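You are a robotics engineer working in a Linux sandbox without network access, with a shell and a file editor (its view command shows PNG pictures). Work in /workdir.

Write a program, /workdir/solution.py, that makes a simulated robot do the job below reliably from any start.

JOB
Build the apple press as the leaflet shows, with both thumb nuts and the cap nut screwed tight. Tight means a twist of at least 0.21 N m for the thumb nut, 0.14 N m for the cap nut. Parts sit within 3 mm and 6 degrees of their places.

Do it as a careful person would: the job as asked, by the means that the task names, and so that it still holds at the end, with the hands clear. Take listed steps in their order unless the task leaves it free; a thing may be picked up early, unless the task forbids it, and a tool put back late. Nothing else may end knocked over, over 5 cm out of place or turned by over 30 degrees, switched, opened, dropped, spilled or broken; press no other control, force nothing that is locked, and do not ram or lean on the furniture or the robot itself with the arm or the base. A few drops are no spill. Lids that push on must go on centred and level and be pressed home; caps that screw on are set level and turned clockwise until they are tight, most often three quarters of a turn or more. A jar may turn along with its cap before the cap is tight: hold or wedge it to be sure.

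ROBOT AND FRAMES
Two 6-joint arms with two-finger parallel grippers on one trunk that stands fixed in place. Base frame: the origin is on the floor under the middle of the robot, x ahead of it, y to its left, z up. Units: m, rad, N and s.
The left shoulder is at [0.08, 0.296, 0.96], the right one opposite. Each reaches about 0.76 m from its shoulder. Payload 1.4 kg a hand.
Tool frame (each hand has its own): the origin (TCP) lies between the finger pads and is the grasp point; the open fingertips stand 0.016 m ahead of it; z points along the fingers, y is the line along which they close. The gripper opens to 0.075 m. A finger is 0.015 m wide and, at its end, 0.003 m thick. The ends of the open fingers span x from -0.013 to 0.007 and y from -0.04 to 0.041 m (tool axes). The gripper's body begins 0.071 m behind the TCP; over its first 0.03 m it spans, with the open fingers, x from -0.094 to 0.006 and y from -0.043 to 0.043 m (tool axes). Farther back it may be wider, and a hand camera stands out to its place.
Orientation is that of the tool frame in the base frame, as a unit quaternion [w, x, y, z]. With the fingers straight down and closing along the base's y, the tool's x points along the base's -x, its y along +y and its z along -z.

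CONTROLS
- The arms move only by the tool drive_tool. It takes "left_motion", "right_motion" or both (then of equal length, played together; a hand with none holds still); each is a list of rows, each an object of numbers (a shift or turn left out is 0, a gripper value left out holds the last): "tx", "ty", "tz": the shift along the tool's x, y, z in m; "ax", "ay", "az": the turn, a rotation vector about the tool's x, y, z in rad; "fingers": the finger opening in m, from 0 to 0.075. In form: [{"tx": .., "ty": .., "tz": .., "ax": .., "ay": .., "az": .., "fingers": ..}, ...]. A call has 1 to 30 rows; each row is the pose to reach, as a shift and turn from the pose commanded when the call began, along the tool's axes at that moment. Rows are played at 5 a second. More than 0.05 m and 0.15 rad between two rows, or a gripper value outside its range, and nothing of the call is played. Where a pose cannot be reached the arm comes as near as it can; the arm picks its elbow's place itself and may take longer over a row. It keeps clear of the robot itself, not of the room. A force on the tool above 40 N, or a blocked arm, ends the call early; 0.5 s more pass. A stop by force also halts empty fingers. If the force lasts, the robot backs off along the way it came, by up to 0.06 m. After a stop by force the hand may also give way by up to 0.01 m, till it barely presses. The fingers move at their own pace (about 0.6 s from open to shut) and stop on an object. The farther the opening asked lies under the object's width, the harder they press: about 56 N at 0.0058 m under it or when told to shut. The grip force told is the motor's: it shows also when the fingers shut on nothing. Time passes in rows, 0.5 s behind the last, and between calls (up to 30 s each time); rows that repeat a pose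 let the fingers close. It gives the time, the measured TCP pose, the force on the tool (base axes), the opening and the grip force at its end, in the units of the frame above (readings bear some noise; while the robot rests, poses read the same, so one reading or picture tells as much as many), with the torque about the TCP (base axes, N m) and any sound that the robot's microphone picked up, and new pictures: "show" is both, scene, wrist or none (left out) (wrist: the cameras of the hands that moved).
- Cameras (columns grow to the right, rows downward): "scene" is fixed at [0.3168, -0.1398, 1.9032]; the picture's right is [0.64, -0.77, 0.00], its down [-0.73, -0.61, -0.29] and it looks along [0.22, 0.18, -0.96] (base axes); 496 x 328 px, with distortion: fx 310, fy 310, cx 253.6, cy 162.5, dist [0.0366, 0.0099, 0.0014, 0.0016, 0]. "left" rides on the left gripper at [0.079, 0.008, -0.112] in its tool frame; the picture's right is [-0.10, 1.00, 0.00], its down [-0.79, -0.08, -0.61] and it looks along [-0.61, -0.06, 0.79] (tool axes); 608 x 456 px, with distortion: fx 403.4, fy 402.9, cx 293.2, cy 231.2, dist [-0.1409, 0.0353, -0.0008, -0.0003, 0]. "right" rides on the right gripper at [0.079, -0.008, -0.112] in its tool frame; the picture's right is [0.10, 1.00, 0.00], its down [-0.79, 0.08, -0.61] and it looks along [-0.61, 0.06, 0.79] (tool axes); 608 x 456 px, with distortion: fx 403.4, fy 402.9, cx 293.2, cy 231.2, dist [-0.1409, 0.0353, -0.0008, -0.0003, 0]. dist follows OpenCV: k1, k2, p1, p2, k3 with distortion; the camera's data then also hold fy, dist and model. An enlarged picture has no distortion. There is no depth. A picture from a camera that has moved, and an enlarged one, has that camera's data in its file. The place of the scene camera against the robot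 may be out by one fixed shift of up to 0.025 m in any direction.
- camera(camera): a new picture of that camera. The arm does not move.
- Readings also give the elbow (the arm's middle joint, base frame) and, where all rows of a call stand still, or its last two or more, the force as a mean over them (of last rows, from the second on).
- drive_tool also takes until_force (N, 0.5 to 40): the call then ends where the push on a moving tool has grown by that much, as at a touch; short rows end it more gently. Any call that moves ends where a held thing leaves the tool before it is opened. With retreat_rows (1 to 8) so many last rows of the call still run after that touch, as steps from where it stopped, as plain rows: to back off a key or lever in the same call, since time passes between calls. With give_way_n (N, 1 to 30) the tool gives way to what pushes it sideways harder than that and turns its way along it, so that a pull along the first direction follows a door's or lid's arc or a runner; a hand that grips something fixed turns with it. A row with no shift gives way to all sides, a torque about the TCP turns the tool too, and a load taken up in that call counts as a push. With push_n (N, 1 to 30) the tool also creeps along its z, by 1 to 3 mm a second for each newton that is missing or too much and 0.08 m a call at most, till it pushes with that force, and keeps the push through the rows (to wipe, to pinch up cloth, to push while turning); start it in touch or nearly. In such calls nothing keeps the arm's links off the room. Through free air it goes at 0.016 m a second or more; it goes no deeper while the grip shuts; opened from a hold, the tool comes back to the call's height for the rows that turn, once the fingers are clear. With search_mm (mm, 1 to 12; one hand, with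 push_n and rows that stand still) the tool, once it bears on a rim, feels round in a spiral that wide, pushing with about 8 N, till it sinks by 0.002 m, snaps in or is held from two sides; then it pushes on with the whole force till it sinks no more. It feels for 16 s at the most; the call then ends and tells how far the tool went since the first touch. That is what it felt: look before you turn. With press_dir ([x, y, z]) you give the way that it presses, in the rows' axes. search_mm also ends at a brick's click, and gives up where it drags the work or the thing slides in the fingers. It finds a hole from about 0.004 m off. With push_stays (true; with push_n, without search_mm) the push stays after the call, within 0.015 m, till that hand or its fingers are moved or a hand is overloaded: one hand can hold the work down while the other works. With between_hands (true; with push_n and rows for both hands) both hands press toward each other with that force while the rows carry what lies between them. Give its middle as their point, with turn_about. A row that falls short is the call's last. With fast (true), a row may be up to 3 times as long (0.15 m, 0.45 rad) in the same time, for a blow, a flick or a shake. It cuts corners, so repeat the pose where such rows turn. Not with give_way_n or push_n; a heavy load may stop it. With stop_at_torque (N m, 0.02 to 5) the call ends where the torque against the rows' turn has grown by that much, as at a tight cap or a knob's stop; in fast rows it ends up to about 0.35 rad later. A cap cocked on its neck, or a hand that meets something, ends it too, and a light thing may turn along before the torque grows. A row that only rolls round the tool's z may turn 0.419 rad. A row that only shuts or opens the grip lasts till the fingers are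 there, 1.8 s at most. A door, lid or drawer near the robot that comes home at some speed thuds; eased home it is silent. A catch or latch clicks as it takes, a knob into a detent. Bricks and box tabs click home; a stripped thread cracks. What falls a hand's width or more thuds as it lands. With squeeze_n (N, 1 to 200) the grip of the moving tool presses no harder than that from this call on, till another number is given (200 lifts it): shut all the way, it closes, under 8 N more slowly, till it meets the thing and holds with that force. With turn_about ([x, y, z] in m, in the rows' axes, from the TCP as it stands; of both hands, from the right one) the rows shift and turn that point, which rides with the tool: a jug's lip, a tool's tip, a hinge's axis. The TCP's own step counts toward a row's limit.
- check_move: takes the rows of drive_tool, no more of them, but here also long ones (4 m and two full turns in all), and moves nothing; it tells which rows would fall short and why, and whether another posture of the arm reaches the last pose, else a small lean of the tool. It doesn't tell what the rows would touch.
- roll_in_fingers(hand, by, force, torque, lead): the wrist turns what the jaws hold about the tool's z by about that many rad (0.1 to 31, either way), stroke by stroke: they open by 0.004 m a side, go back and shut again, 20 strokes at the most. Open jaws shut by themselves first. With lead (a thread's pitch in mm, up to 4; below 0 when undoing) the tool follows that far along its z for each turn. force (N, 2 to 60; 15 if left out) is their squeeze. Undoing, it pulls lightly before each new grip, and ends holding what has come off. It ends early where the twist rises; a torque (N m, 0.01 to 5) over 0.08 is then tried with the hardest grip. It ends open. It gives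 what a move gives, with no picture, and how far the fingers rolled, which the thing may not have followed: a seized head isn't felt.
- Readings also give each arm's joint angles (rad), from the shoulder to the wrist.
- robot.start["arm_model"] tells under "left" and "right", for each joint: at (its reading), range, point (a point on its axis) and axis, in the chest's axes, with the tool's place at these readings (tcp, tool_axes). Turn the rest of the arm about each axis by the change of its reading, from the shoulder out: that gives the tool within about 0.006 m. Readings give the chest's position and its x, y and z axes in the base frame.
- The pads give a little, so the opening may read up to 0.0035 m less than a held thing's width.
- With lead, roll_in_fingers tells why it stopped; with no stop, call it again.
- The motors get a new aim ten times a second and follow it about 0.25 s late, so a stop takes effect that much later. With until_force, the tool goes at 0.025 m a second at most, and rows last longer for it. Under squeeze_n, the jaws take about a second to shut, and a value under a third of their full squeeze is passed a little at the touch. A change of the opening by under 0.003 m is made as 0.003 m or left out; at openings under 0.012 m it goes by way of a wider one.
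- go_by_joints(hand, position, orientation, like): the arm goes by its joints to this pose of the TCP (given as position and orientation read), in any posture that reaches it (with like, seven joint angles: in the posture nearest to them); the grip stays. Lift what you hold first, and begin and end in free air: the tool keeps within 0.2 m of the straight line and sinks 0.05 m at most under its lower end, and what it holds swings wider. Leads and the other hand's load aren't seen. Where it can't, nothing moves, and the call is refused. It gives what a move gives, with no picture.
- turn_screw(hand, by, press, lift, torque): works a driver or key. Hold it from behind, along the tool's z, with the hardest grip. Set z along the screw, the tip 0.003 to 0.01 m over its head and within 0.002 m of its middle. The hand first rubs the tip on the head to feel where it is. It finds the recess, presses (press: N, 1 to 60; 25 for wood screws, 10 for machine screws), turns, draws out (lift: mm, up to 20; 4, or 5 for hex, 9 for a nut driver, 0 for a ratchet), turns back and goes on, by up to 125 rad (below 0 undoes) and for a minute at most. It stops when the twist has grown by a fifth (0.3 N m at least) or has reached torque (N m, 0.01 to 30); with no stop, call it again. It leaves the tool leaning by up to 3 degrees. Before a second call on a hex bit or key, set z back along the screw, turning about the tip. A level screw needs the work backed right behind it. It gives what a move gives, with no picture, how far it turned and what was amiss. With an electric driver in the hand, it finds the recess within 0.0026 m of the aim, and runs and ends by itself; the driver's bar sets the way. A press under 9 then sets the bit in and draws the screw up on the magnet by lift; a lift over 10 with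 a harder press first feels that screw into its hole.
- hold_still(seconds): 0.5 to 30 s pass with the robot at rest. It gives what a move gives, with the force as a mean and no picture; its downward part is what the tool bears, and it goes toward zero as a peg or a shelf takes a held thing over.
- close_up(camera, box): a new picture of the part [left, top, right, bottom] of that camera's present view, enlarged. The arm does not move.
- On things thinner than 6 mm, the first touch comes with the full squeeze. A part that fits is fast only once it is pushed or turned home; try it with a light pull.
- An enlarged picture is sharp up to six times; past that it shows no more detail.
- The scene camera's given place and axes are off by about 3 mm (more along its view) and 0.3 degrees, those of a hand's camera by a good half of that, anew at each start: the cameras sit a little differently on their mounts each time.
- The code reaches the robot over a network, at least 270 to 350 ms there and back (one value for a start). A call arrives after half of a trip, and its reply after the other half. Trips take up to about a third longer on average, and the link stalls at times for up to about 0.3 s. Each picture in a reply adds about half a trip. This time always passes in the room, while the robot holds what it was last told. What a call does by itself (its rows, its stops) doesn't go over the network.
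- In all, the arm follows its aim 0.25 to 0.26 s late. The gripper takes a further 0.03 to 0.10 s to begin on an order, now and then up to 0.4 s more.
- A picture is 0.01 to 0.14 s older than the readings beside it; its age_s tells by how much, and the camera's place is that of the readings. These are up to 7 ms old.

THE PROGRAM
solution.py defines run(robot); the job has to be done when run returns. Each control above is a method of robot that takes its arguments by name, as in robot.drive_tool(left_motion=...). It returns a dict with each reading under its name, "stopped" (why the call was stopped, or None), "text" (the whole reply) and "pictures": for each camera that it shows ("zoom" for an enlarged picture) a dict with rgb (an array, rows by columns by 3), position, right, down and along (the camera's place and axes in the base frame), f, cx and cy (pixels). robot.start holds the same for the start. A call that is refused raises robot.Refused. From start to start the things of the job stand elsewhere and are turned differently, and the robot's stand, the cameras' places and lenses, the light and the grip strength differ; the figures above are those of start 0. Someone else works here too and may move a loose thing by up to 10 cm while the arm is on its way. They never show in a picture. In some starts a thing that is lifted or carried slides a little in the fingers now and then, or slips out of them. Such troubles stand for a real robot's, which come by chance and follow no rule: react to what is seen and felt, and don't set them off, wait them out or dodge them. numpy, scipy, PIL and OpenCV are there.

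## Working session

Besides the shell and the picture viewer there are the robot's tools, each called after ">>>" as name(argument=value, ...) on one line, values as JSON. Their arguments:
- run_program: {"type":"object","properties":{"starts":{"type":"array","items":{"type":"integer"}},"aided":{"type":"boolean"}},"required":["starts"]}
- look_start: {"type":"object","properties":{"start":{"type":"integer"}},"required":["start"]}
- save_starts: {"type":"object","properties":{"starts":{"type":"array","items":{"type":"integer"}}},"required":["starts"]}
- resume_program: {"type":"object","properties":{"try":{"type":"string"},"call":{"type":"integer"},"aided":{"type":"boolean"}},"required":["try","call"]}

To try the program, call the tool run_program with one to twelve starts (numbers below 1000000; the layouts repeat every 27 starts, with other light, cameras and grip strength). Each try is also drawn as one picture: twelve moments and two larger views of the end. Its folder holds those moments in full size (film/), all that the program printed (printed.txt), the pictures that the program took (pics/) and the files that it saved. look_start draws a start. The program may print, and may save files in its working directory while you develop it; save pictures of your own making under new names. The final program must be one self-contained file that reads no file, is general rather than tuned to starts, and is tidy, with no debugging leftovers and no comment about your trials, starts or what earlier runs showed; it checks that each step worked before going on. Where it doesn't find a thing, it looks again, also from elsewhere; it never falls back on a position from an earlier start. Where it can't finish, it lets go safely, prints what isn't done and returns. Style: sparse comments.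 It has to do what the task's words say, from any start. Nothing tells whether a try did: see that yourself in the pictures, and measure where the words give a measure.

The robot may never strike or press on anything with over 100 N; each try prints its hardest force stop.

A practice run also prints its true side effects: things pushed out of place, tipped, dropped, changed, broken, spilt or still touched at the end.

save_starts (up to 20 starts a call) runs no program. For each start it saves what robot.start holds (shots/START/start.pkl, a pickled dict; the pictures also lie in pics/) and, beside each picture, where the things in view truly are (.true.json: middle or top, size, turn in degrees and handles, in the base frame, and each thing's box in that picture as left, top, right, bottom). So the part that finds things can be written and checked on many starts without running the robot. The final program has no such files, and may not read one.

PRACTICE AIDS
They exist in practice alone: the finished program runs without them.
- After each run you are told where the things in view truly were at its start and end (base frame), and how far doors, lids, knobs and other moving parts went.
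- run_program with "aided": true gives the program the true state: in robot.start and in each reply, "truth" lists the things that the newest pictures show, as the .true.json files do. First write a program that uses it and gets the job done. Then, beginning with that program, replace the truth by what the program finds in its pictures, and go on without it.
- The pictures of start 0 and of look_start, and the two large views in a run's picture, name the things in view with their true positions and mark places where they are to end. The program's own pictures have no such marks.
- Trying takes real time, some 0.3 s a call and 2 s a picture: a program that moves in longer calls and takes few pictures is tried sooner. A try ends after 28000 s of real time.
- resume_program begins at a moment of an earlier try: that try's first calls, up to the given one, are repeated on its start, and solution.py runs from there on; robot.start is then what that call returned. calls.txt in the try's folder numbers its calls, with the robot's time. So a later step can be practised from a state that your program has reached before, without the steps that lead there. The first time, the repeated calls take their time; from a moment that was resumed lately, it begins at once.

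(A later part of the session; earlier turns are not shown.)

View /workdir/tmp/m0.png

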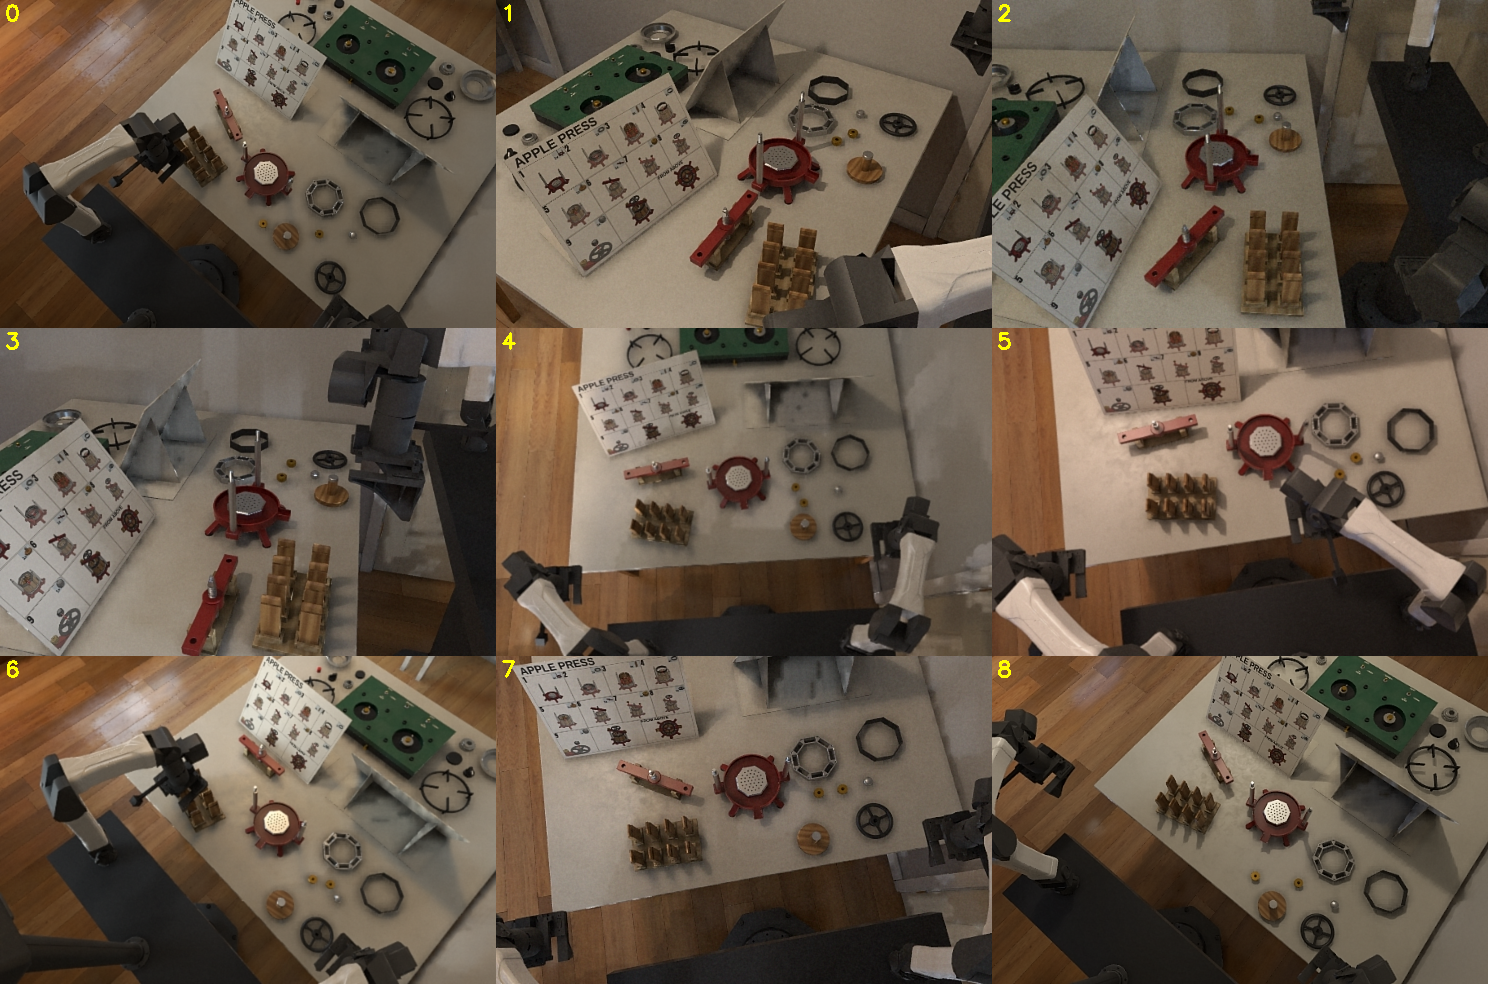

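View /workdir/runs/003_start1/pics/000_scene.png

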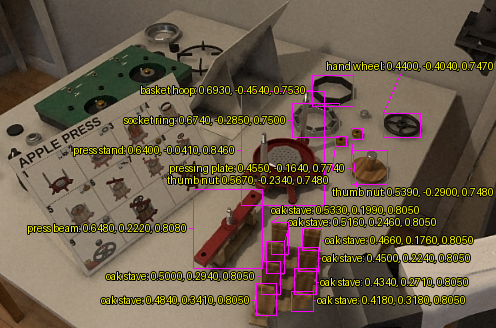

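View /workdir/tmp/m1.png

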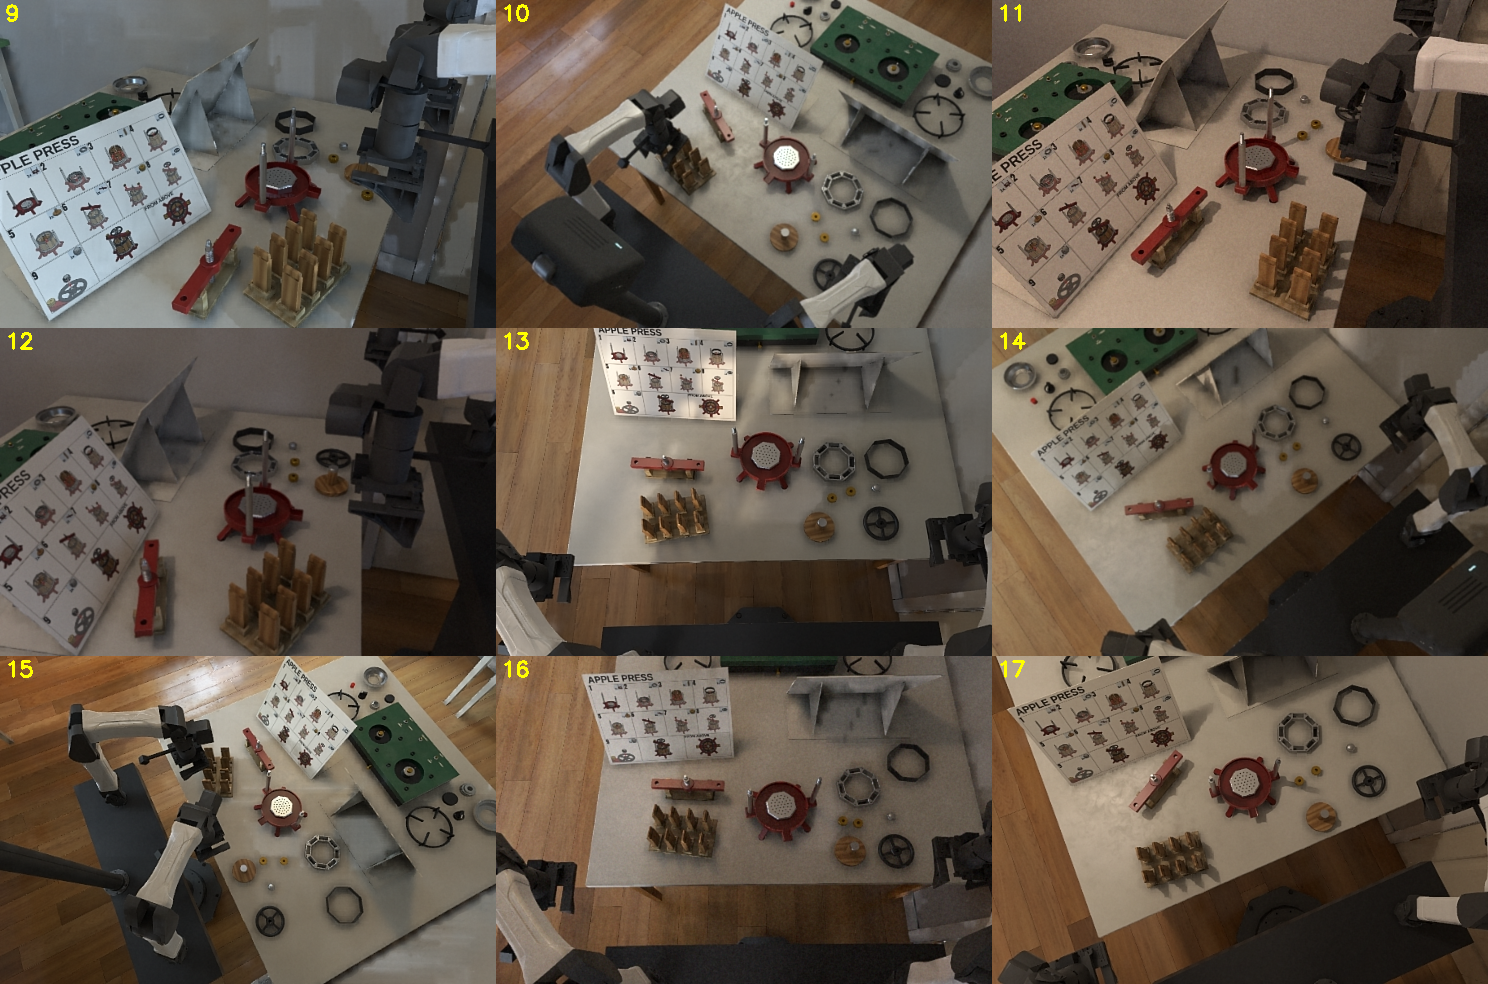

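View /workdir/tmp/m2.png

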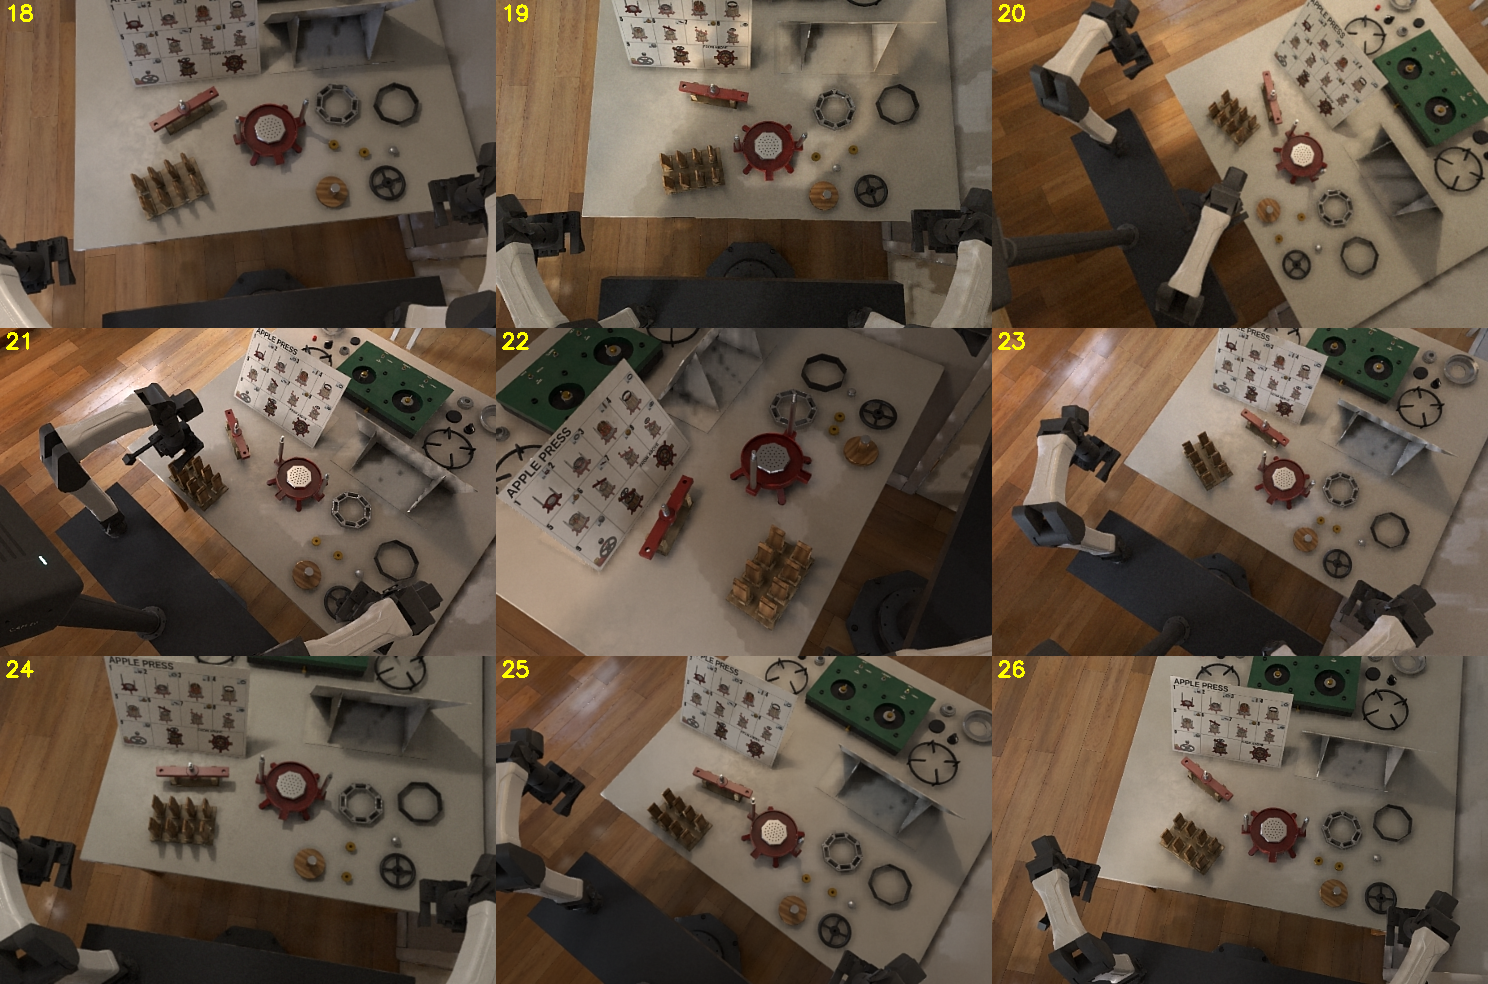

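```bash
cd /workdir; cat > tmp/tr.py <<'E'
import json,collections,numpy as np
A=collections.defaultdict(list)
for s in range(27):
    T={}
    for c in ['scene','left','right']:
        for t in json.load(open(f'shots/{s}/pics/000_{c}.true.json'))['things']:
            T[(t['name'],tuple(t['centre']))]=t
    for (n,c),t in T.items():
        A[n].append((s,*c,t['yaw'],*t['size']))
for n,v in A.items():
    v=np.array(v)
    print(n,len(v),'min',v[:,1:].min(0),'max',v[:,1:].max(0))
for r in A['press stand']: print(r)
for r in A['press beam']: print(r)
E
python3 tmp/tr.py
cat > solution.py <<'E'
import numpy as np, cv2
def run(robot):
    r=robot.close_up(camera='scene',box=[0,70,230,280])
    print(r['text']); print({k:(v if k!='rgb' else v.shape) for k,v in r['pictures']['zoom'].items()})
    for b in ([0,120,110,200],[80,90,190,170],[40,170,150,250],[120,130,230,210],[50,210,150,280],[100,70,200,140]):
        r=robot.close_up(camera='scene',box=b)
    for b in ([230,90,340,210],[280,60,430,190],[180,180,330,328]):
        r=robot.close_up(camera='scene',box=b)
E
```

```text
press stand 27 min [ 5.50e-01 -5.70e-02  8.46e-01 -1.01e+02  2.28e-01  2.00e-01  2.12e-01] max [ 6.55e-01  4.10e-02  8.46e-01 -7.70e+01  2.28e-01  2.00e-01  2.12e-01]
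socket ring 27 min [ 6.01e-01 -2.99e-01  7.50e-01 -1.14e+02  1.35e-01  1.35e-01  2.00e-02] max [ 7.18e-01 -1.77e-01  7.50e-01 -6.30e+01  1.35e-01  1.35e-01  2.00e-02]
oak stave 216 min [ 3.37e-01  1.21e-01  8.05e-01 -1.17e+02  1.40e-02  3.50e-02  1.10e-01] max [ 5.82e-01  3.81e-01  8.05e-01 -7.10e+01  1.40e-02  3.50e-02  1.10e-01]
basket hoop 27 min [ 5.49e-01 -4.97e-01  7.53e-01 -1.34e+02  1.28e-01  1.28e-01  2.60e-02] max [ 7.42e-01 -3.52e-01  7.53e-01 -7.00e+01  1.28e-01  1.28e-01  2.60e-02]
pressing plate 27 min [ 3.57e-01 -2.77e-01  7.74e-01 -1.11e+02  9.40e-02  9.40e-02  6.90e-02] max [  0.455  -0.128   0.774 -62.      0.094   0.094   0.069]
press beam 27 min [ 6.10e-01  1.23e-01  8.08e-01 -1.24e+02  2.30e-01  4.00e-02  1.07e-01] max [ 7.66e-01  3.69e-01  8.08e-01 -6.00e+01  2.30e-01  4.00e-02  1.07e-01]
hand wheel 27 min [ 3.78e-01 -4.38e-01  7.47e-01 -9.00e+01  1.07e-01  1.07e-01  1.40e-02] max [ 4.57e-01 -2.90e-01  7.47e-01 -6.80e+01  1.07e-01  1.07e-01  1.40e-02]
thumb nut 54 min [ 4.09e-01 -3.38e-01  7.48e-01 -1.24e+02  2.90e-02  2.90e-02  1.70e-02] max [ 6.08e-01 -6.00e-02  7.48e-01 -5.70e+01  2.90e-02  2.90e-02  1.70e-02]
(0, 0.566, 0.017, 0.846, -90.0, 0.228, 0.2, 0.212)
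(1, 0.64, -0.041, 0.846, -93.0, 0.228, 0.2, 0.212)
(2, 0.617, -0.055, 0.846, -94.0, 0.228, 0.2, 0.212)
(3, 0.612, 0.012, 0.846, -94.0, 0.228, 0.2, 0.212)
(4, 0.619, 0.008, 0.846, -82.0, 0.228, 0.2, 0.212)
(5, 0.555, -0.007, 0.846, -94.0, 0.228, 0.2, 0.212)
(6, 0.55, 0.013, 0.846, -82.0, 0.228, 0.2, 0.212)
(7, 0.603, -0.019, 0.846, -90.0, 0.228, 0.2, 0.212)
(8, 0.655, -0.052, 0.846, -77.0, 0.228, 0.2, 0.212)
(9, 0.609, 0.035, 0.846, -88.0, 0.228, 0.2, 0.212)
(10, 0.615, 0.006, 0.846, -93.0, 0.228, 0.2, 0.212)
(11, 0.616, 0.041, 0.846, -90.0, 0.228, 0.2, 0.212)
(12, 0.586, 0.003, 0.846, -89.0, 0.228, 0.2, 0.212)
(13, 0.655, -0.006, 0.846, -101.0, 0.228, 0.2, 0.212)
(14, 0.616, -0.036, 0.846, -86.0, 0.228, 0.2, 0.212)
(15, 0.615, 0.002, 0.846, -81.0, 0.228, 0.2, 0.212)
(16, 0.563, -0.041, 0.846, -81.0, 0.228, 0.2, 0.212)
(17, 0.59, -0.039, 0.846, -97.0, 0.228, 0.2, 0.212)
(18, 0.622, -0.055, 0.846, -80.0, 0.228, 0.2, 0.212)
(19, 0.562, -0.049, 0.846, -88.0, 0.228, 0.2, 0.212)
(20, 0.653, -0.043, 0.846, -93.0, 0.228, 0.2, 0.212)
(21, 0.618, 0.001, 0.846, -93.0, 0.228, 0.2, 0.212)
(22, 0.616, 0.031, 0.846, -90.0, 0.228, 0.2, 0.212)
(23, 0.593, -0.05, 0.846, -91.0, 0.228, 0.2, 0.212)
(24, 0.65, -0.057, 0.846, -96.0, 0.228, 0.2, 0.212)
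(25, 0.578, -0.012, 0.846, -95.0, 0.228, 0.2, 0.212)
(26, 0.592, -0.039, 0.846, -83.0, 0.228, 0.2, 0.212)
(0, 0.665, 0.283, 0.808, -116.0, 0.23, 0.04, 0.107)
(1, 0.648, 0.222, 0.808, -91.0, 0.23, 0.04, 0.107)
(2, 0.673, 0.234, 0.808, -124.0, 0.23, 0.04, 0.107)
(3, 0.612, 0.325, 0.808, -92.0, 0.23, 0.04, 0.107)
(4, 0.681, 0.298, 0.808, -80.0, 0.23, 0.04, 0.107)
(5, 0.647, 0.295, 0.808, -83.0, 0.23, 0.04, 0.107)
(6, 0.723, 0.257, 0.808, -90.0, 0.23, 0.04, 0.107)
(7, 0.672, 0.259, 0.808, -121.0, 0.23, 0.04, 0.107)
(8, 0.696, 0.256, 0.808, -113.0, 0.23, 0.04, 0.107)
(9, 0.619, 0.369, 0.808, -87.0, 0.23, 0.04, 0.107)
(10, 0.61, 0.306, 0.808, -114.0, 0.23, 0.04, 0.107)
(11, 0.728, 0.313, 0.808, -101.0, 0.23, 0.04, 0.107)
(12, 0.756, 0.293, 0.808, -70.0, 0.23, 0.04, 0.107)
(13, 0.64, 0.304, 0.808, -93.0, 0.23, 0.04, 0.107)
(14, 0.667, 0.254, 0.808, -122.0, 0.23, 0.04, 0.107)
(15, 0.666, 0.289, 0.808, -87.0, 0.23, 0.04, 0.107)
(16, 0.646, 0.254, 0.808, -93.0, 0.23, 0.04, 0.107)
(17, 0.715, 0.213, 0.808, -60.0, 0.23, 0.04, 0.107)
(18, 0.725, 0.201, 0.808, -64.0, 0.23, 0.04, 0.107)
(19, 0.753, 0.134, 0.808, -99.0, 0.23, 0.04, 0.107)
(20, 0.681, 0.222, 0.808, -107.0, 0.23, 0.04, 0.107)
(21, 0.61, 0.298, 0.808, -118.0, 0.23, 0.04, 0.107)
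(22, 0.766, 0.31, 0.808, -82.0, 0.23, 0.04, 0.107)
(23, 0.754, 0.123, 0.808, -97.0, 0.23, 0.04, 0.107)
(24, 0.657, 0.256, 0.808, -82.0, 0.23, 0.04, 0.107)
(25, 0.632, 0.246, 0.808, -78.0, 0.23, 0.04, 0.107)
(26, 0.748, 0.234, 0.808, -120.0, 0.23, 0.04, 0.107)
```

>>> run_program(starts=[1], aided=true)

```text
start 1: the program ran to its end; ended at 5 s after 10 calls; force stops 0; side effects: none; picture: runs/004_start1/film.png
truly, at the start (base frame, m): press stand middle [0.64, -0.041, 0.846], turned -93.0 degrees; socket ring middle [0.674, -0.285, 0.75], turned -91.0 degrees; oak stave middle [0.418, 0.318, 0.805], turned -71.0 degrees; oak stave middle [0.484, 0.341, 0.805], turned -71.0 degrees; oak stave middle [0.434, 0.271, 0.805], turned -71.0 degrees; oak stave middle [0.5, 0.294, 0.805], turned -71.0 degrees; oak stave middle [0.516, 0.246, 0.805], turned -71.0 degrees; oak stave middle [0.45, 0.224, 0.805], turned -71.0 degrees; oak stave middle [0.466, 0.176, 0.805], turned -71.0 degrees; oak stave middle [0.533, 0.199, 0.805], turned -71.0 degrees; basket hoop middle [0.693, -0.454, 0.753], turned -115.0 degrees; pressing plate middle [0.455, -0.164, 0.774], turned -94.0 degrees; press beam middle [0.648, 0.222, 0.808], turned -91.0 degrees; hand wheel middle [0.44, -0.404, 0.747], turned -79.0 degrees; thumb nut middle [0.567, -0.234, 0.748], turned -100.0 degrees; thumb nut middle [0.539, -0.29, 0.748], turned -110.0 degrees
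truly, at the end (base frame, m): press stand middle [0.64, -0.041, 0.846], turned -93.0 degrees; socket ring middle [0.674, -0.285, 0.75], turned -91.0 degrees; oak stave middle [0.418, 0.318, 0.805], turned -71.0 degrees; oak stave middle [0.484, 0.341, 0.805], turned -71.0 degrees; oak stave middle [0.434, 0.271, 0.805], turned -71.0 degrees; oak stave middle [0.5, 0.294, 0.805], turned -71.0 degrees; oak stave middle [0.516, 0.246, 0.805], turned -71.0 degrees; oak stave middle [0.45, 0.224, 0.805], turned -71.0 degrees; oak stave middle [0.466, 0.176, 0.805], turned -71.0 degrees; oak stave middle [0.533, 0.199, 0.805], turned -71.0 degrees; basket hoop middle [0.693, -0.454, 0.753], turned -115.0 degrees; pressing plate middle [0.455, -0.164, 0.774], turned -94.0 degrees; press beam middle [0.648, 0.222, 0.808], turned -91.0 degrees; hand wheel middle [0.44, -0.404, 0.747], turned -79.0 degrees; thumb nut middle [0.567, -0.234, 0.748], turned -100.0 degrees; thumb nut middle [0.539, -0.29, 0.748], turned -110.0 degrees
1.55 times; it has an f, cx and cy of its own
{'position': array([0.2723, 0.7135, 1.5896]), 'right': array([-0.8526, -0.5225,  0.    ]), 'down': array([-0.365 ,  0.5955, -0.7156]), 'along': array([ 0.3739, -0.6102, -0.6985]), 'f': 677.7, 'cx': 392.2, 'cy': 143.0, 'age_s': 0.098, 'rgb': (324, 496, 3)}
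```

```bash
cd /workdir; ls -R runs/004_start1; cat runs/004_start1/calls.txt
```

```text
runs/004_start1:
calls.txt
film
film.png
pics
printed.txt
solution.py

runs/004_start1/film:
00_0s.png
01_0s.png
02_0s.png
03_0s.png
04_0s.png
05_0s.png
06_5s.png
07_5s.png
08_5s.png
09_5s.png
10_5s.png
11_5s.png

runs/004_start1/pics:
000_left.json
000_left.png
000_right.json
000_right.png
000_scene.json
000_scene.png
001_zoom.json
001_zoom.png
002_zoom.json
002_zoom.png
003_zoom.json
003_zoom.png
004_zoom.json
004_zoom.png
005_zoom.json
005_zoom.png
006_zoom.json
006_zoom.png
007_zoom.json
007_zoom.png
008_zoom.json
008_zoom.png
009_zoom.json
009_zoom.png
010_zoom.json
010_zoom.png
1 0.2 s close_up
2 0.6 s close_up
3 1.1 s close_up
4 1.5 s close_up
5 2.0 s close_up
6 2.4 s close_up
7 2.9 s close_up
8 3.3 s close_up
9 3.8 s close_up
10 4.2 s close_up
```

View /workdir/runs/004_start1/film.png

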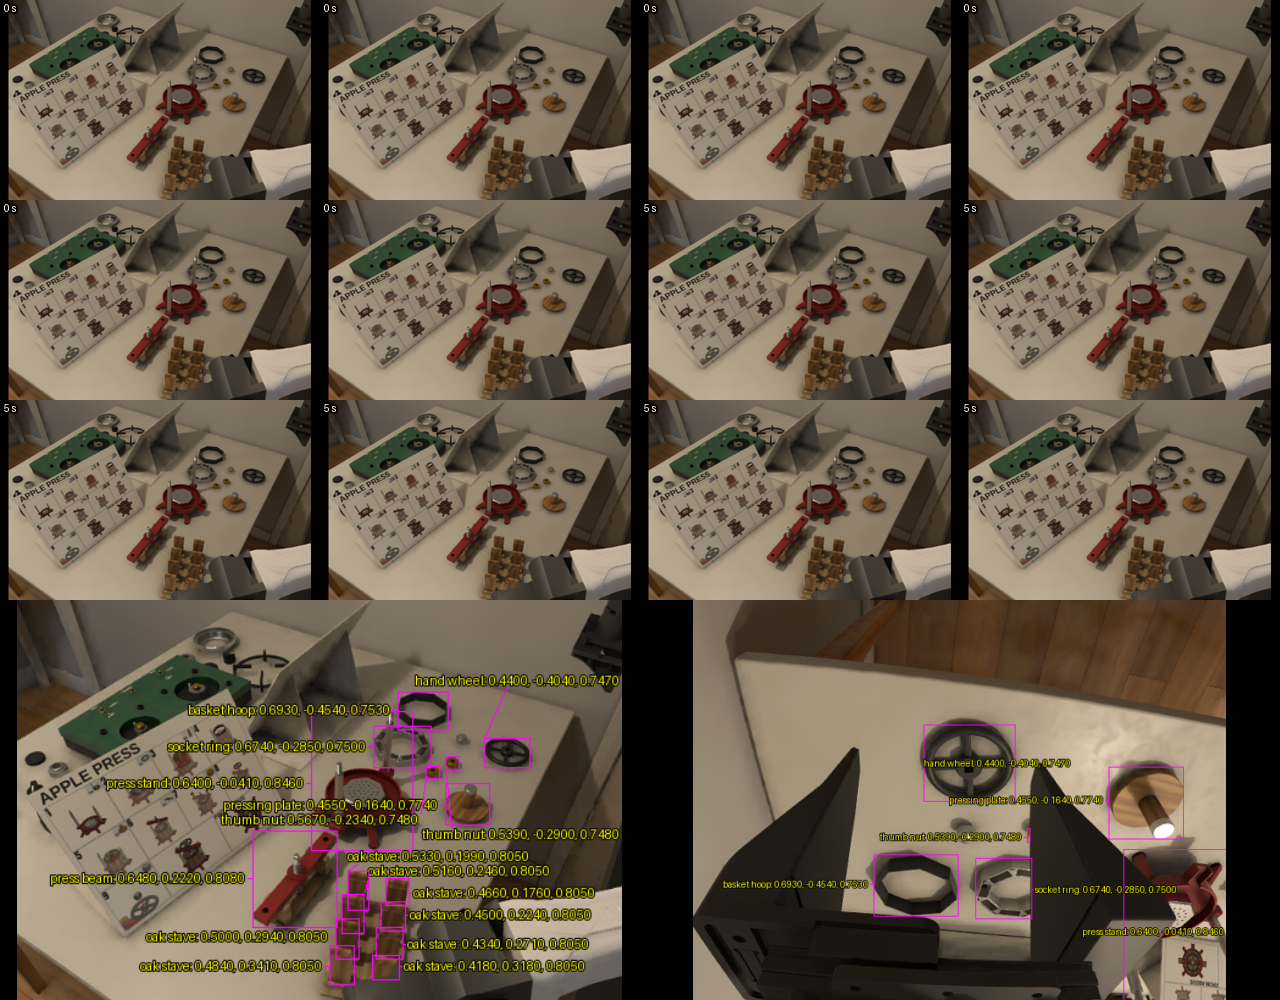

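```bash
cd /workdir; python3 -c "
import cv2,numpy as np
I=[cv2.imread(f'runs/004_start1/pics/{i:03d}_zoom.png') for i in range(1,11)]
print([i.shape for i in I])
def pad(i):
    o=np.zeros((330,500,3),np.uint8);o[:i.shape[0],:i.shape[1]]=i;return cv2.resize(o,None,fx=1.5,fy=1.5,interpolation=cv2.INTER_CUBIC)
I=[pad(i) for i in I]
cv2.imwrite('tmp/a.png',np.vstack([np.hstack(I[1:3]),np.hstack(I[3:5]),np.hstack(I[5:7])]))
cv2.imwrite('tmp/b.png',np.vstack([np.hstack(I[7:9]),np.hstack([I[9],I[0]])]))
"
```

```text
[(324, 496, 3), (324, 496, 3), (324, 496, 3), (324, 496, 3), (324, 496, 3), (324, 496, 3), (324, 496, 3), (324, 496, 3), (324, 496, 3), (324, 496, 3)]
```

View /workdir/tmp/a.png

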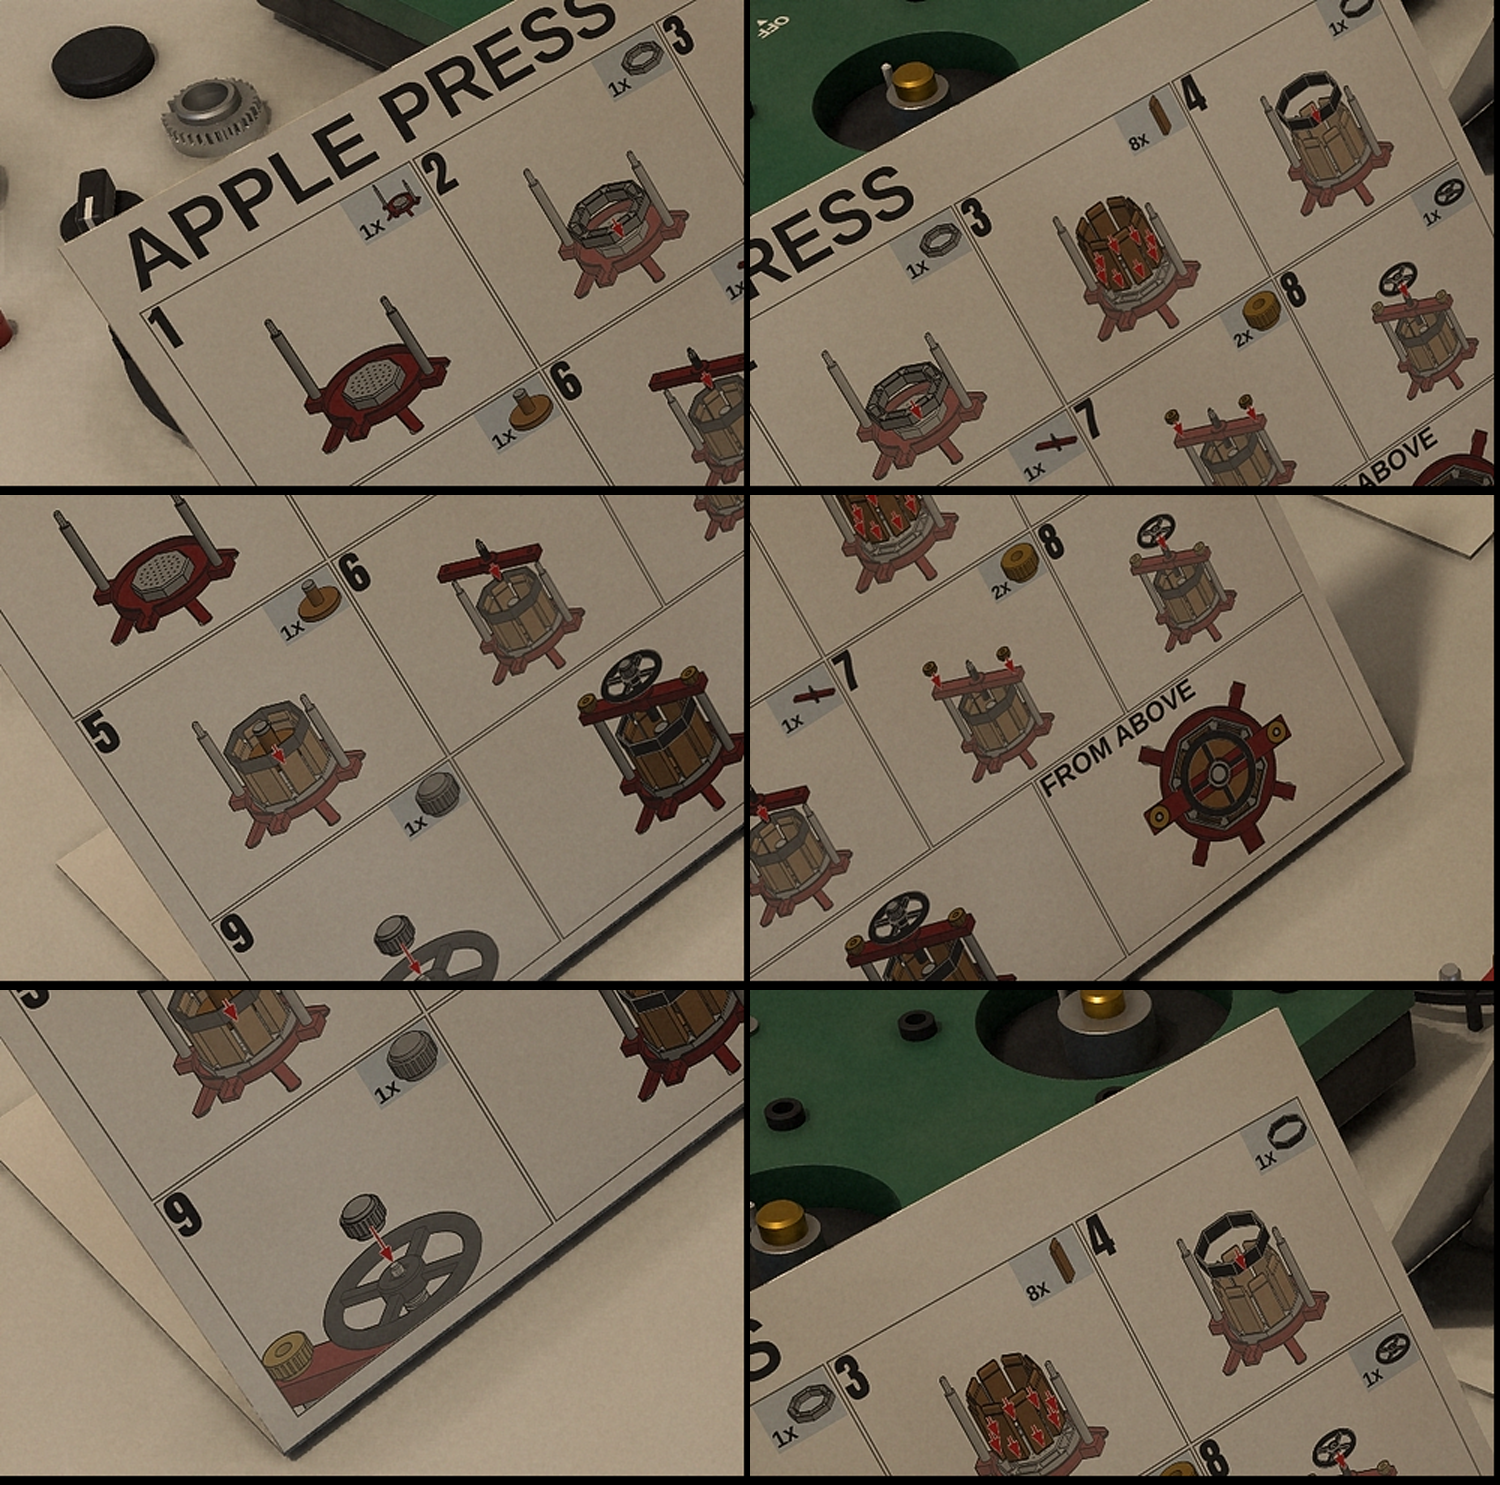

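View /workdir/tmp/b.png

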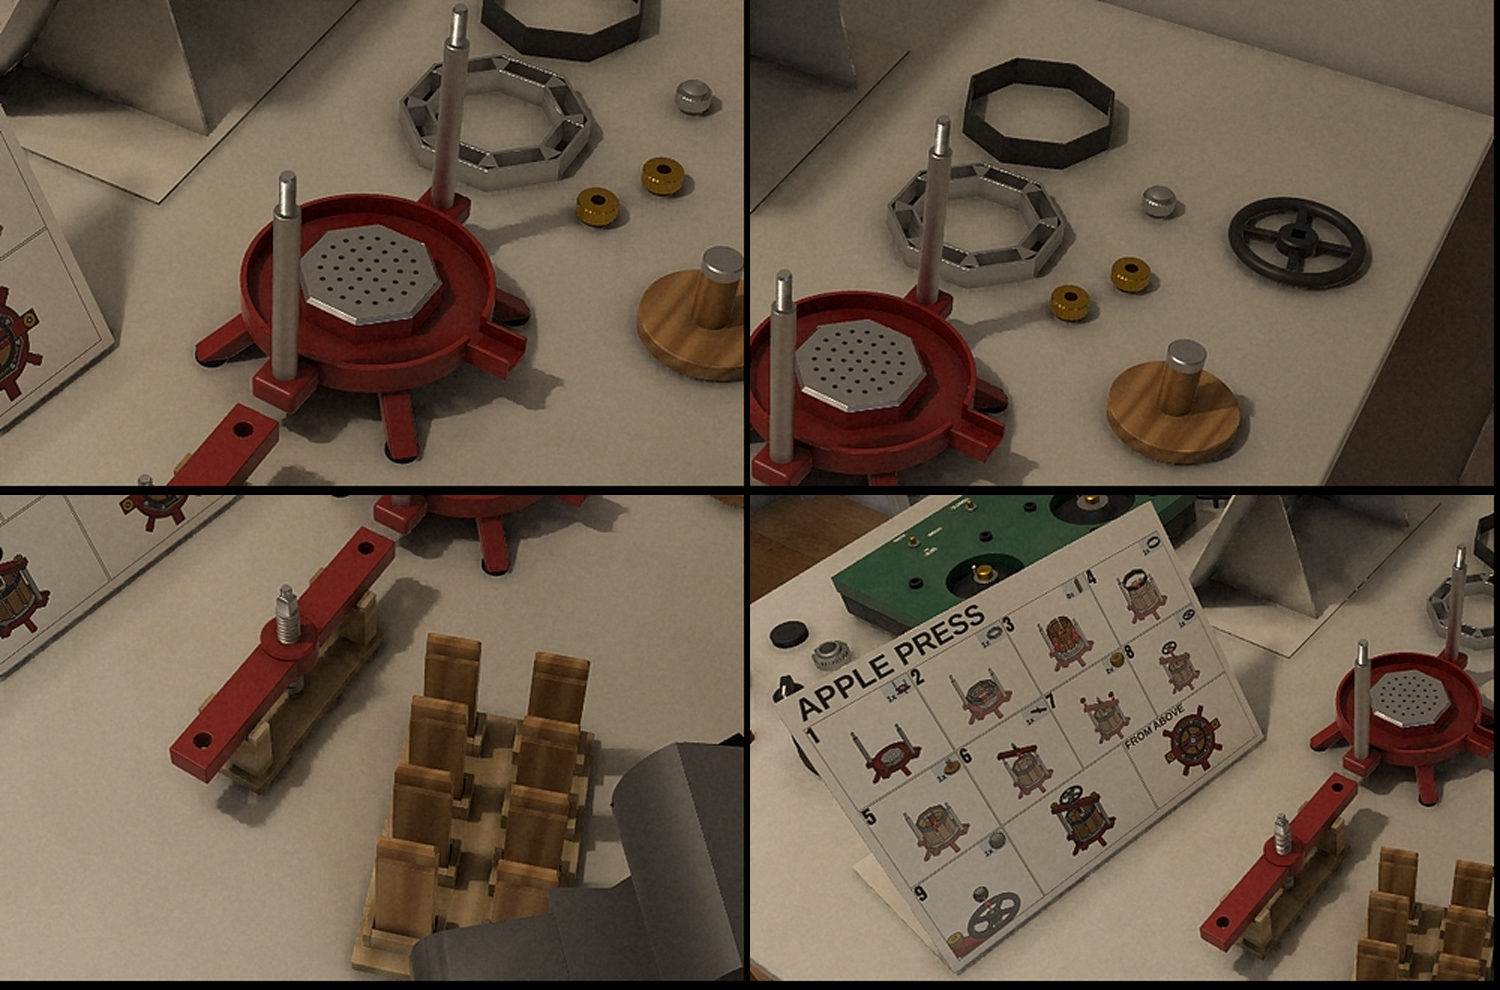

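```bash
cd /workdir; mkdir -p dev; cat > dev/kin.py <<'E'
import numpy as np
from scipy.spatial.transform import Rotation as Rot

def rv(v):
    v=np.asarray(v,float); a=np.linalg.norm(v)
    if a<1e-12: return np.eye(3)
    k=v/a; K=np.array([[0,-k[2],k[1]],[k[2],0,-k[0]],[-k[1],k[0],0]])
    return np.eye(3)+np.sin(a)*K+(1-np.cos(a))*K@K
def logr(R): return Rot.from_matrix(R).as_rotvec()
def T_of(R,p):
    T=np.eye(4);T[:3,:3]=R;T[:3,3]=p;return T
def Rz(a): return rv([0,0,a])
def Ry(a): return rv([0,a,0])
DOWN=np.diag([-1.,1,-1])
def tool_R(az,pitch,roll=0):
    return Rz(az)@Ry(-pitch)@DOWN@Rz(roll)
IDX=[0,1,3,4,5,6]
class Kin:
    def __init__(s,m,chest):
        s.q0=np.array(m['at'])[IDX]; s.lim=np.array(m['range'])[IDX]
        s.pt=np.array(m['point'])[IDX]+chest; s.ax=np.array(m['axis'])[IDX]
        s.ax/=np.linalg.norm(s.ax,axis=1)[:,None]
        u,_,v=np.linalg.svd(np.array(m['tool_axes']).T)
        s.T0=T_of(u@v,np.array(m['tcp'])+chest)
    def fk(s,q,jac=False):
        R=np.eye(3);t=np.zeros(3);A=[];P=[]
        for i in range(6):
            A.append(R@s.ax[i]);P.append(R@s.pt[i]+t)
            r=rv(s.ax[i]*(q[i]-s.q0[i])); t=t+R@(s.pt[i]-r@s.pt[i]); R=R@r
        T=T_of(R,t)@s.T0
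        if not jac: return T
        A=np.array(A);P=np.array(P)
        return T,np.vstack([np.cross(A,T[:3,3]-P).T,A.T]),P
    def ik(s,T,q=None,n=60,margin=0.0):
        q=s.q0.copy() if q is None else q.copy()
        W=np.array([1,1,1,.3,.3,.3])
        for _ in range(n):
            F,J,_=s.fk(q,True)
            e=np.r_[T[:3,3]-F[:3,3],logr(T[:3,:3]@F[:3,:3].T)]*W
            if np.abs(e).max()<1e-5: break
            J=J*W[:,None]
            d=np.linalg.solve(J.T@J+(1e-5+0.05*e@e)*np.eye(6),J.T@e)
            d*=min(1,0.4/np.abs(d).max())
            q=np.clip(q+d,s.lim[:,0]+margin,s.lim[:,1]-margin)
        return q,np.linalg.norm(e)
E
cat > tmp/reach.py <<'E'
import sys,pickle; sys.path.insert(0,'dev')
from kin import *
d=pickle.load(open('shots/0/start.pkl','rb'))
K=Kin(d['arm_model']['left'],np.array(d['chest position']))
np.set_printoptions(precision=3,suppress=True)
print(K.fk(K.q0))
for roll in (0,1.57):
  print('roll',roll,' max radial reach from the base axis')
  for z in (0.75,0.8,0.85,0.9,0.95,1.0,1.05):
    row=[]
    for pitch in (0,10,20,30,40,50,60,75,90):
        best=0;q=None;qb=None
        for r in np.arange(0.3,0.85,0.005):
            q,e=K.ik(T_of(tool_R(0,np.radians(pitch),roll),[0.06+r,0.3,z]),q)
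            if e<1e-3: best=r;qb=q
            elif best: break
        row.append(best)
    print(z,np.array(row),qb)
E
python3 tmp/reach.py
```

```text
[[-1.     0.001  0.007  0.31 ]
 [ 0.001  1.     0.008  0.247]
 [-0.007  0.008 -1.     0.997]
 [ 0.     0.     0.     1.   ]]
roll 0  max radial reach from the base axis
0.75 [0.49  0.53  0.575 0.615 0.655 0.69  0.72  0.745 0.745] [-0.     1.782  0.485 -0.696  1.571 -0.   ]
0.8 [0.485 0.525 0.57  0.61  0.655 0.69  0.72  0.75  0.76 ] [-0.     1.69   0.464 -0.584  1.571 -0.   ]
0.85 [0.475 0.515 0.56  0.605 0.645 0.685 0.72  0.755 0.77 ] [-0.     1.608  0.429 -0.466  1.571 -0.   ]
0.9 [0.45  0.5   0.545 0.59  0.635 0.675 0.71  0.755 0.775] [-0.     1.532  0.384 -0.345  1.571 -0.   ]
0.95 [0.415 0.475 0.52  0.57  0.615 0.66  0.7   0.745 0.775] [-0.     1.464  0.325 -0.218  1.571 -0.   ]
1.0 [0.355 0.435 0.49  0.54  0.59  0.64  0.68  0.735 0.77 ] [-0.     1.413  0.23  -0.073  1.571 -0.   ]
1.05 [0.    0.36  0.45  0.505 0.56  0.61  0.655 0.715 0.755] [-0.     1.188  0.483 -0.101  1.571 -0.   ]
roll 1.57  max radial reach from the base axis
0.75 [0.53  0.575 0.615 0.655 0.685 0.715 0.735 0.745 0.   ] None
0.8 [0.525 0.57  0.61  0.65  0.685 0.715 0.74  0.755 0.   ] None
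0.85 [0.515 0.56  0.6   0.645 0.68  0.715 0.74  0.765 0.76 ] [ 0.074  1.682  0.456 -0.567  1.645 -1.57 ]
0.9 [0.495 0.545 0.59  0.63  0.67  0.71  0.74  0.765 0.77 ] [ 0.073  1.614  0.391 -0.434  1.643 -1.57 ]
0.95 [0.455 0.52  0.57  0.615 0.655 0.695 0.73  0.765 0.775] [ 0.072  1.59   0.24  -0.26   1.643 -1.57 ]
1.0 [0.395 0.48  0.54  0.59  0.635 0.68  0.715 0.755 0.77 ] [ 0.073  1.38   0.471 -0.28   1.643 -1.57 ]
1.05 [0.    0.415 0.5   0.56  0.61  0.655 0.695 0.74  0.765] [ 0.073  1.308  0.419 -0.156  1.644 -1.57 ]
```

```bash
cd /workdir; cat > dev/base.py <<'E'
import pickle, time
import cv2
np.set_printoptions(precision=4,suppress=True,linewidth=160)
def quat_R(q): return Rot.from_quat([q[1],q[2],q[3],q[0]]).as_matrix()
def R_quat(R):
    x,y,z,w=Rot.from_matrix(R).as_quat(); return [w,x,y,z]
inv=np.linalg.inv
class Bot:
    def __init__(s,robot):
        s.robot=robot; s.st=dict(robot.start); s.log=[]; s.n=0
        s.kin={h:Kin(robot.start['arm_model'][h],np.array(robot.start['chest position'])) for h in ('left','right')} if 'arm_model' in robot.start else None
        s.cmd={h:s.pose(h) for h in ('left','right')}
    def call(s,name,**kw):
        t=time.time(); r=getattr(s.robot,name)(**kw); s.st.update(r); s.n+=1
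        s.log.append((name,kw,{k:(v if k!='pictures' else {c:{a:b for a,b in p.items() if a!='rgb'} for c,p in v.items()}) for k,v in r.items()},time.time()-t))
        return r
    def pose(s,h): return T_of(quat_R(s.st[h+'_orientation']),s.st[h+'_position'])
    def q(s,h): return np.array(s.st[h+'_joint angles'])[IDX]
    def rows(s,h,Ts,fingers=None):
        out=[]
        for T in Ts:
            D=inv(s.cmd[h])@T; a=logr(D[:3,:3])
            r=dict(zip(('tx','ty','tz','ax','ay','az'),map(float,np.r_[D[:3,3],a])))
            if fingers is not None: r['fingers']=fingers
            out.append(r)
        return out
    def play(s,h,Ts,fingers=None,**kw):
        for i in range(0,len(Ts),30):
            part=Ts[i:i+30]
            r=s.call('drive_tool',**{h+'_motion':s.rows(h,part,fingers)},**kw)
            s.cmd[h]=part[-1]
            if r['stopped']:
                print('STOP',r['stopped']); s.cmd[h]=s.pose(h); break
        return r
    def line(s,h,T,step=0.03,turn=0.1,**kw):
        A=s.cmd[h]; d=T[:3,3]-A[:3,3]; a=logr(T[:3,:3]@A[:3,:3].T)
        n=int(max(np.linalg.norm(d)/step,np.linalg.norm(a)/turn))+1
        return s.play(h,[T_of(rv(a*k/n)@A[:3,:3],A[:3,3]+d*k/n) for k in range(1,n+1)],**kw)
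    def err(s,h,T):
        P=s.pose(h); return np.r_[(P[:3,3]-T[:3,3])*1000,np.degrees(logr(P[:3,:3]@T[:3,:3].T))]
    def save(s): pickle.dump(s.log,open('log.pkl','wb'))
E
cat > tmp/p1.py <<'E'
def run(robot):
    b=Bot(robot)
    print(robot.start.keys()); print(robot.start.get('truth'))
    def go(h,p,az,pitch,roll=0,shots=()):
        T=T_of(tool_R(np.radians(az),np.radians(pitch),np.radians(roll)),p)
        q,e=b.kin[h].ik(T,b.q(h))
        r=b.line(h,T)
        print(h,p,az,pitch,'ik',round(e,4),'err',b.err(h,T),'dq',b.q(h)-q,'F',r[h+'_contact_force'],r[h+'_wrist_torque'])
        r=b.call('camera',camera=h)
        for bx in shots: b.call('close_up',camera=h,box=bx)
    go('left',[0.33,0.27,1.0],0,0)
    print(b.log[0][2]['text'])
    go('left',[0.45,0.27,0.95],0,0)
    go('left',[0.47,0.27,0.92],0,15)
    go('left',[0.45,0.15,0.95],-30,10)
    go('left',[0.47,0.10,0.90],-30,25)
    go('left',[0.55,0.28,0.95],0,25)
    go('right',[0.45,-0.15,0.95],30,10)
    go('right',[0.47,-0.10,0.90],30,25)
    go('right',[0.55,-0.25,0.88],15,15)
    go('right',[0.62,-0.38,0.88],-10,25)
    go('right',[0.40,-0.38,0.85],-10,0)
    go('right',[0.42,-0.2,0.87],10,0)
    b.save()
E
cat dev/kin.py dev/base.py tmp/p1.py > solution.py
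```

```text
(no output)
```

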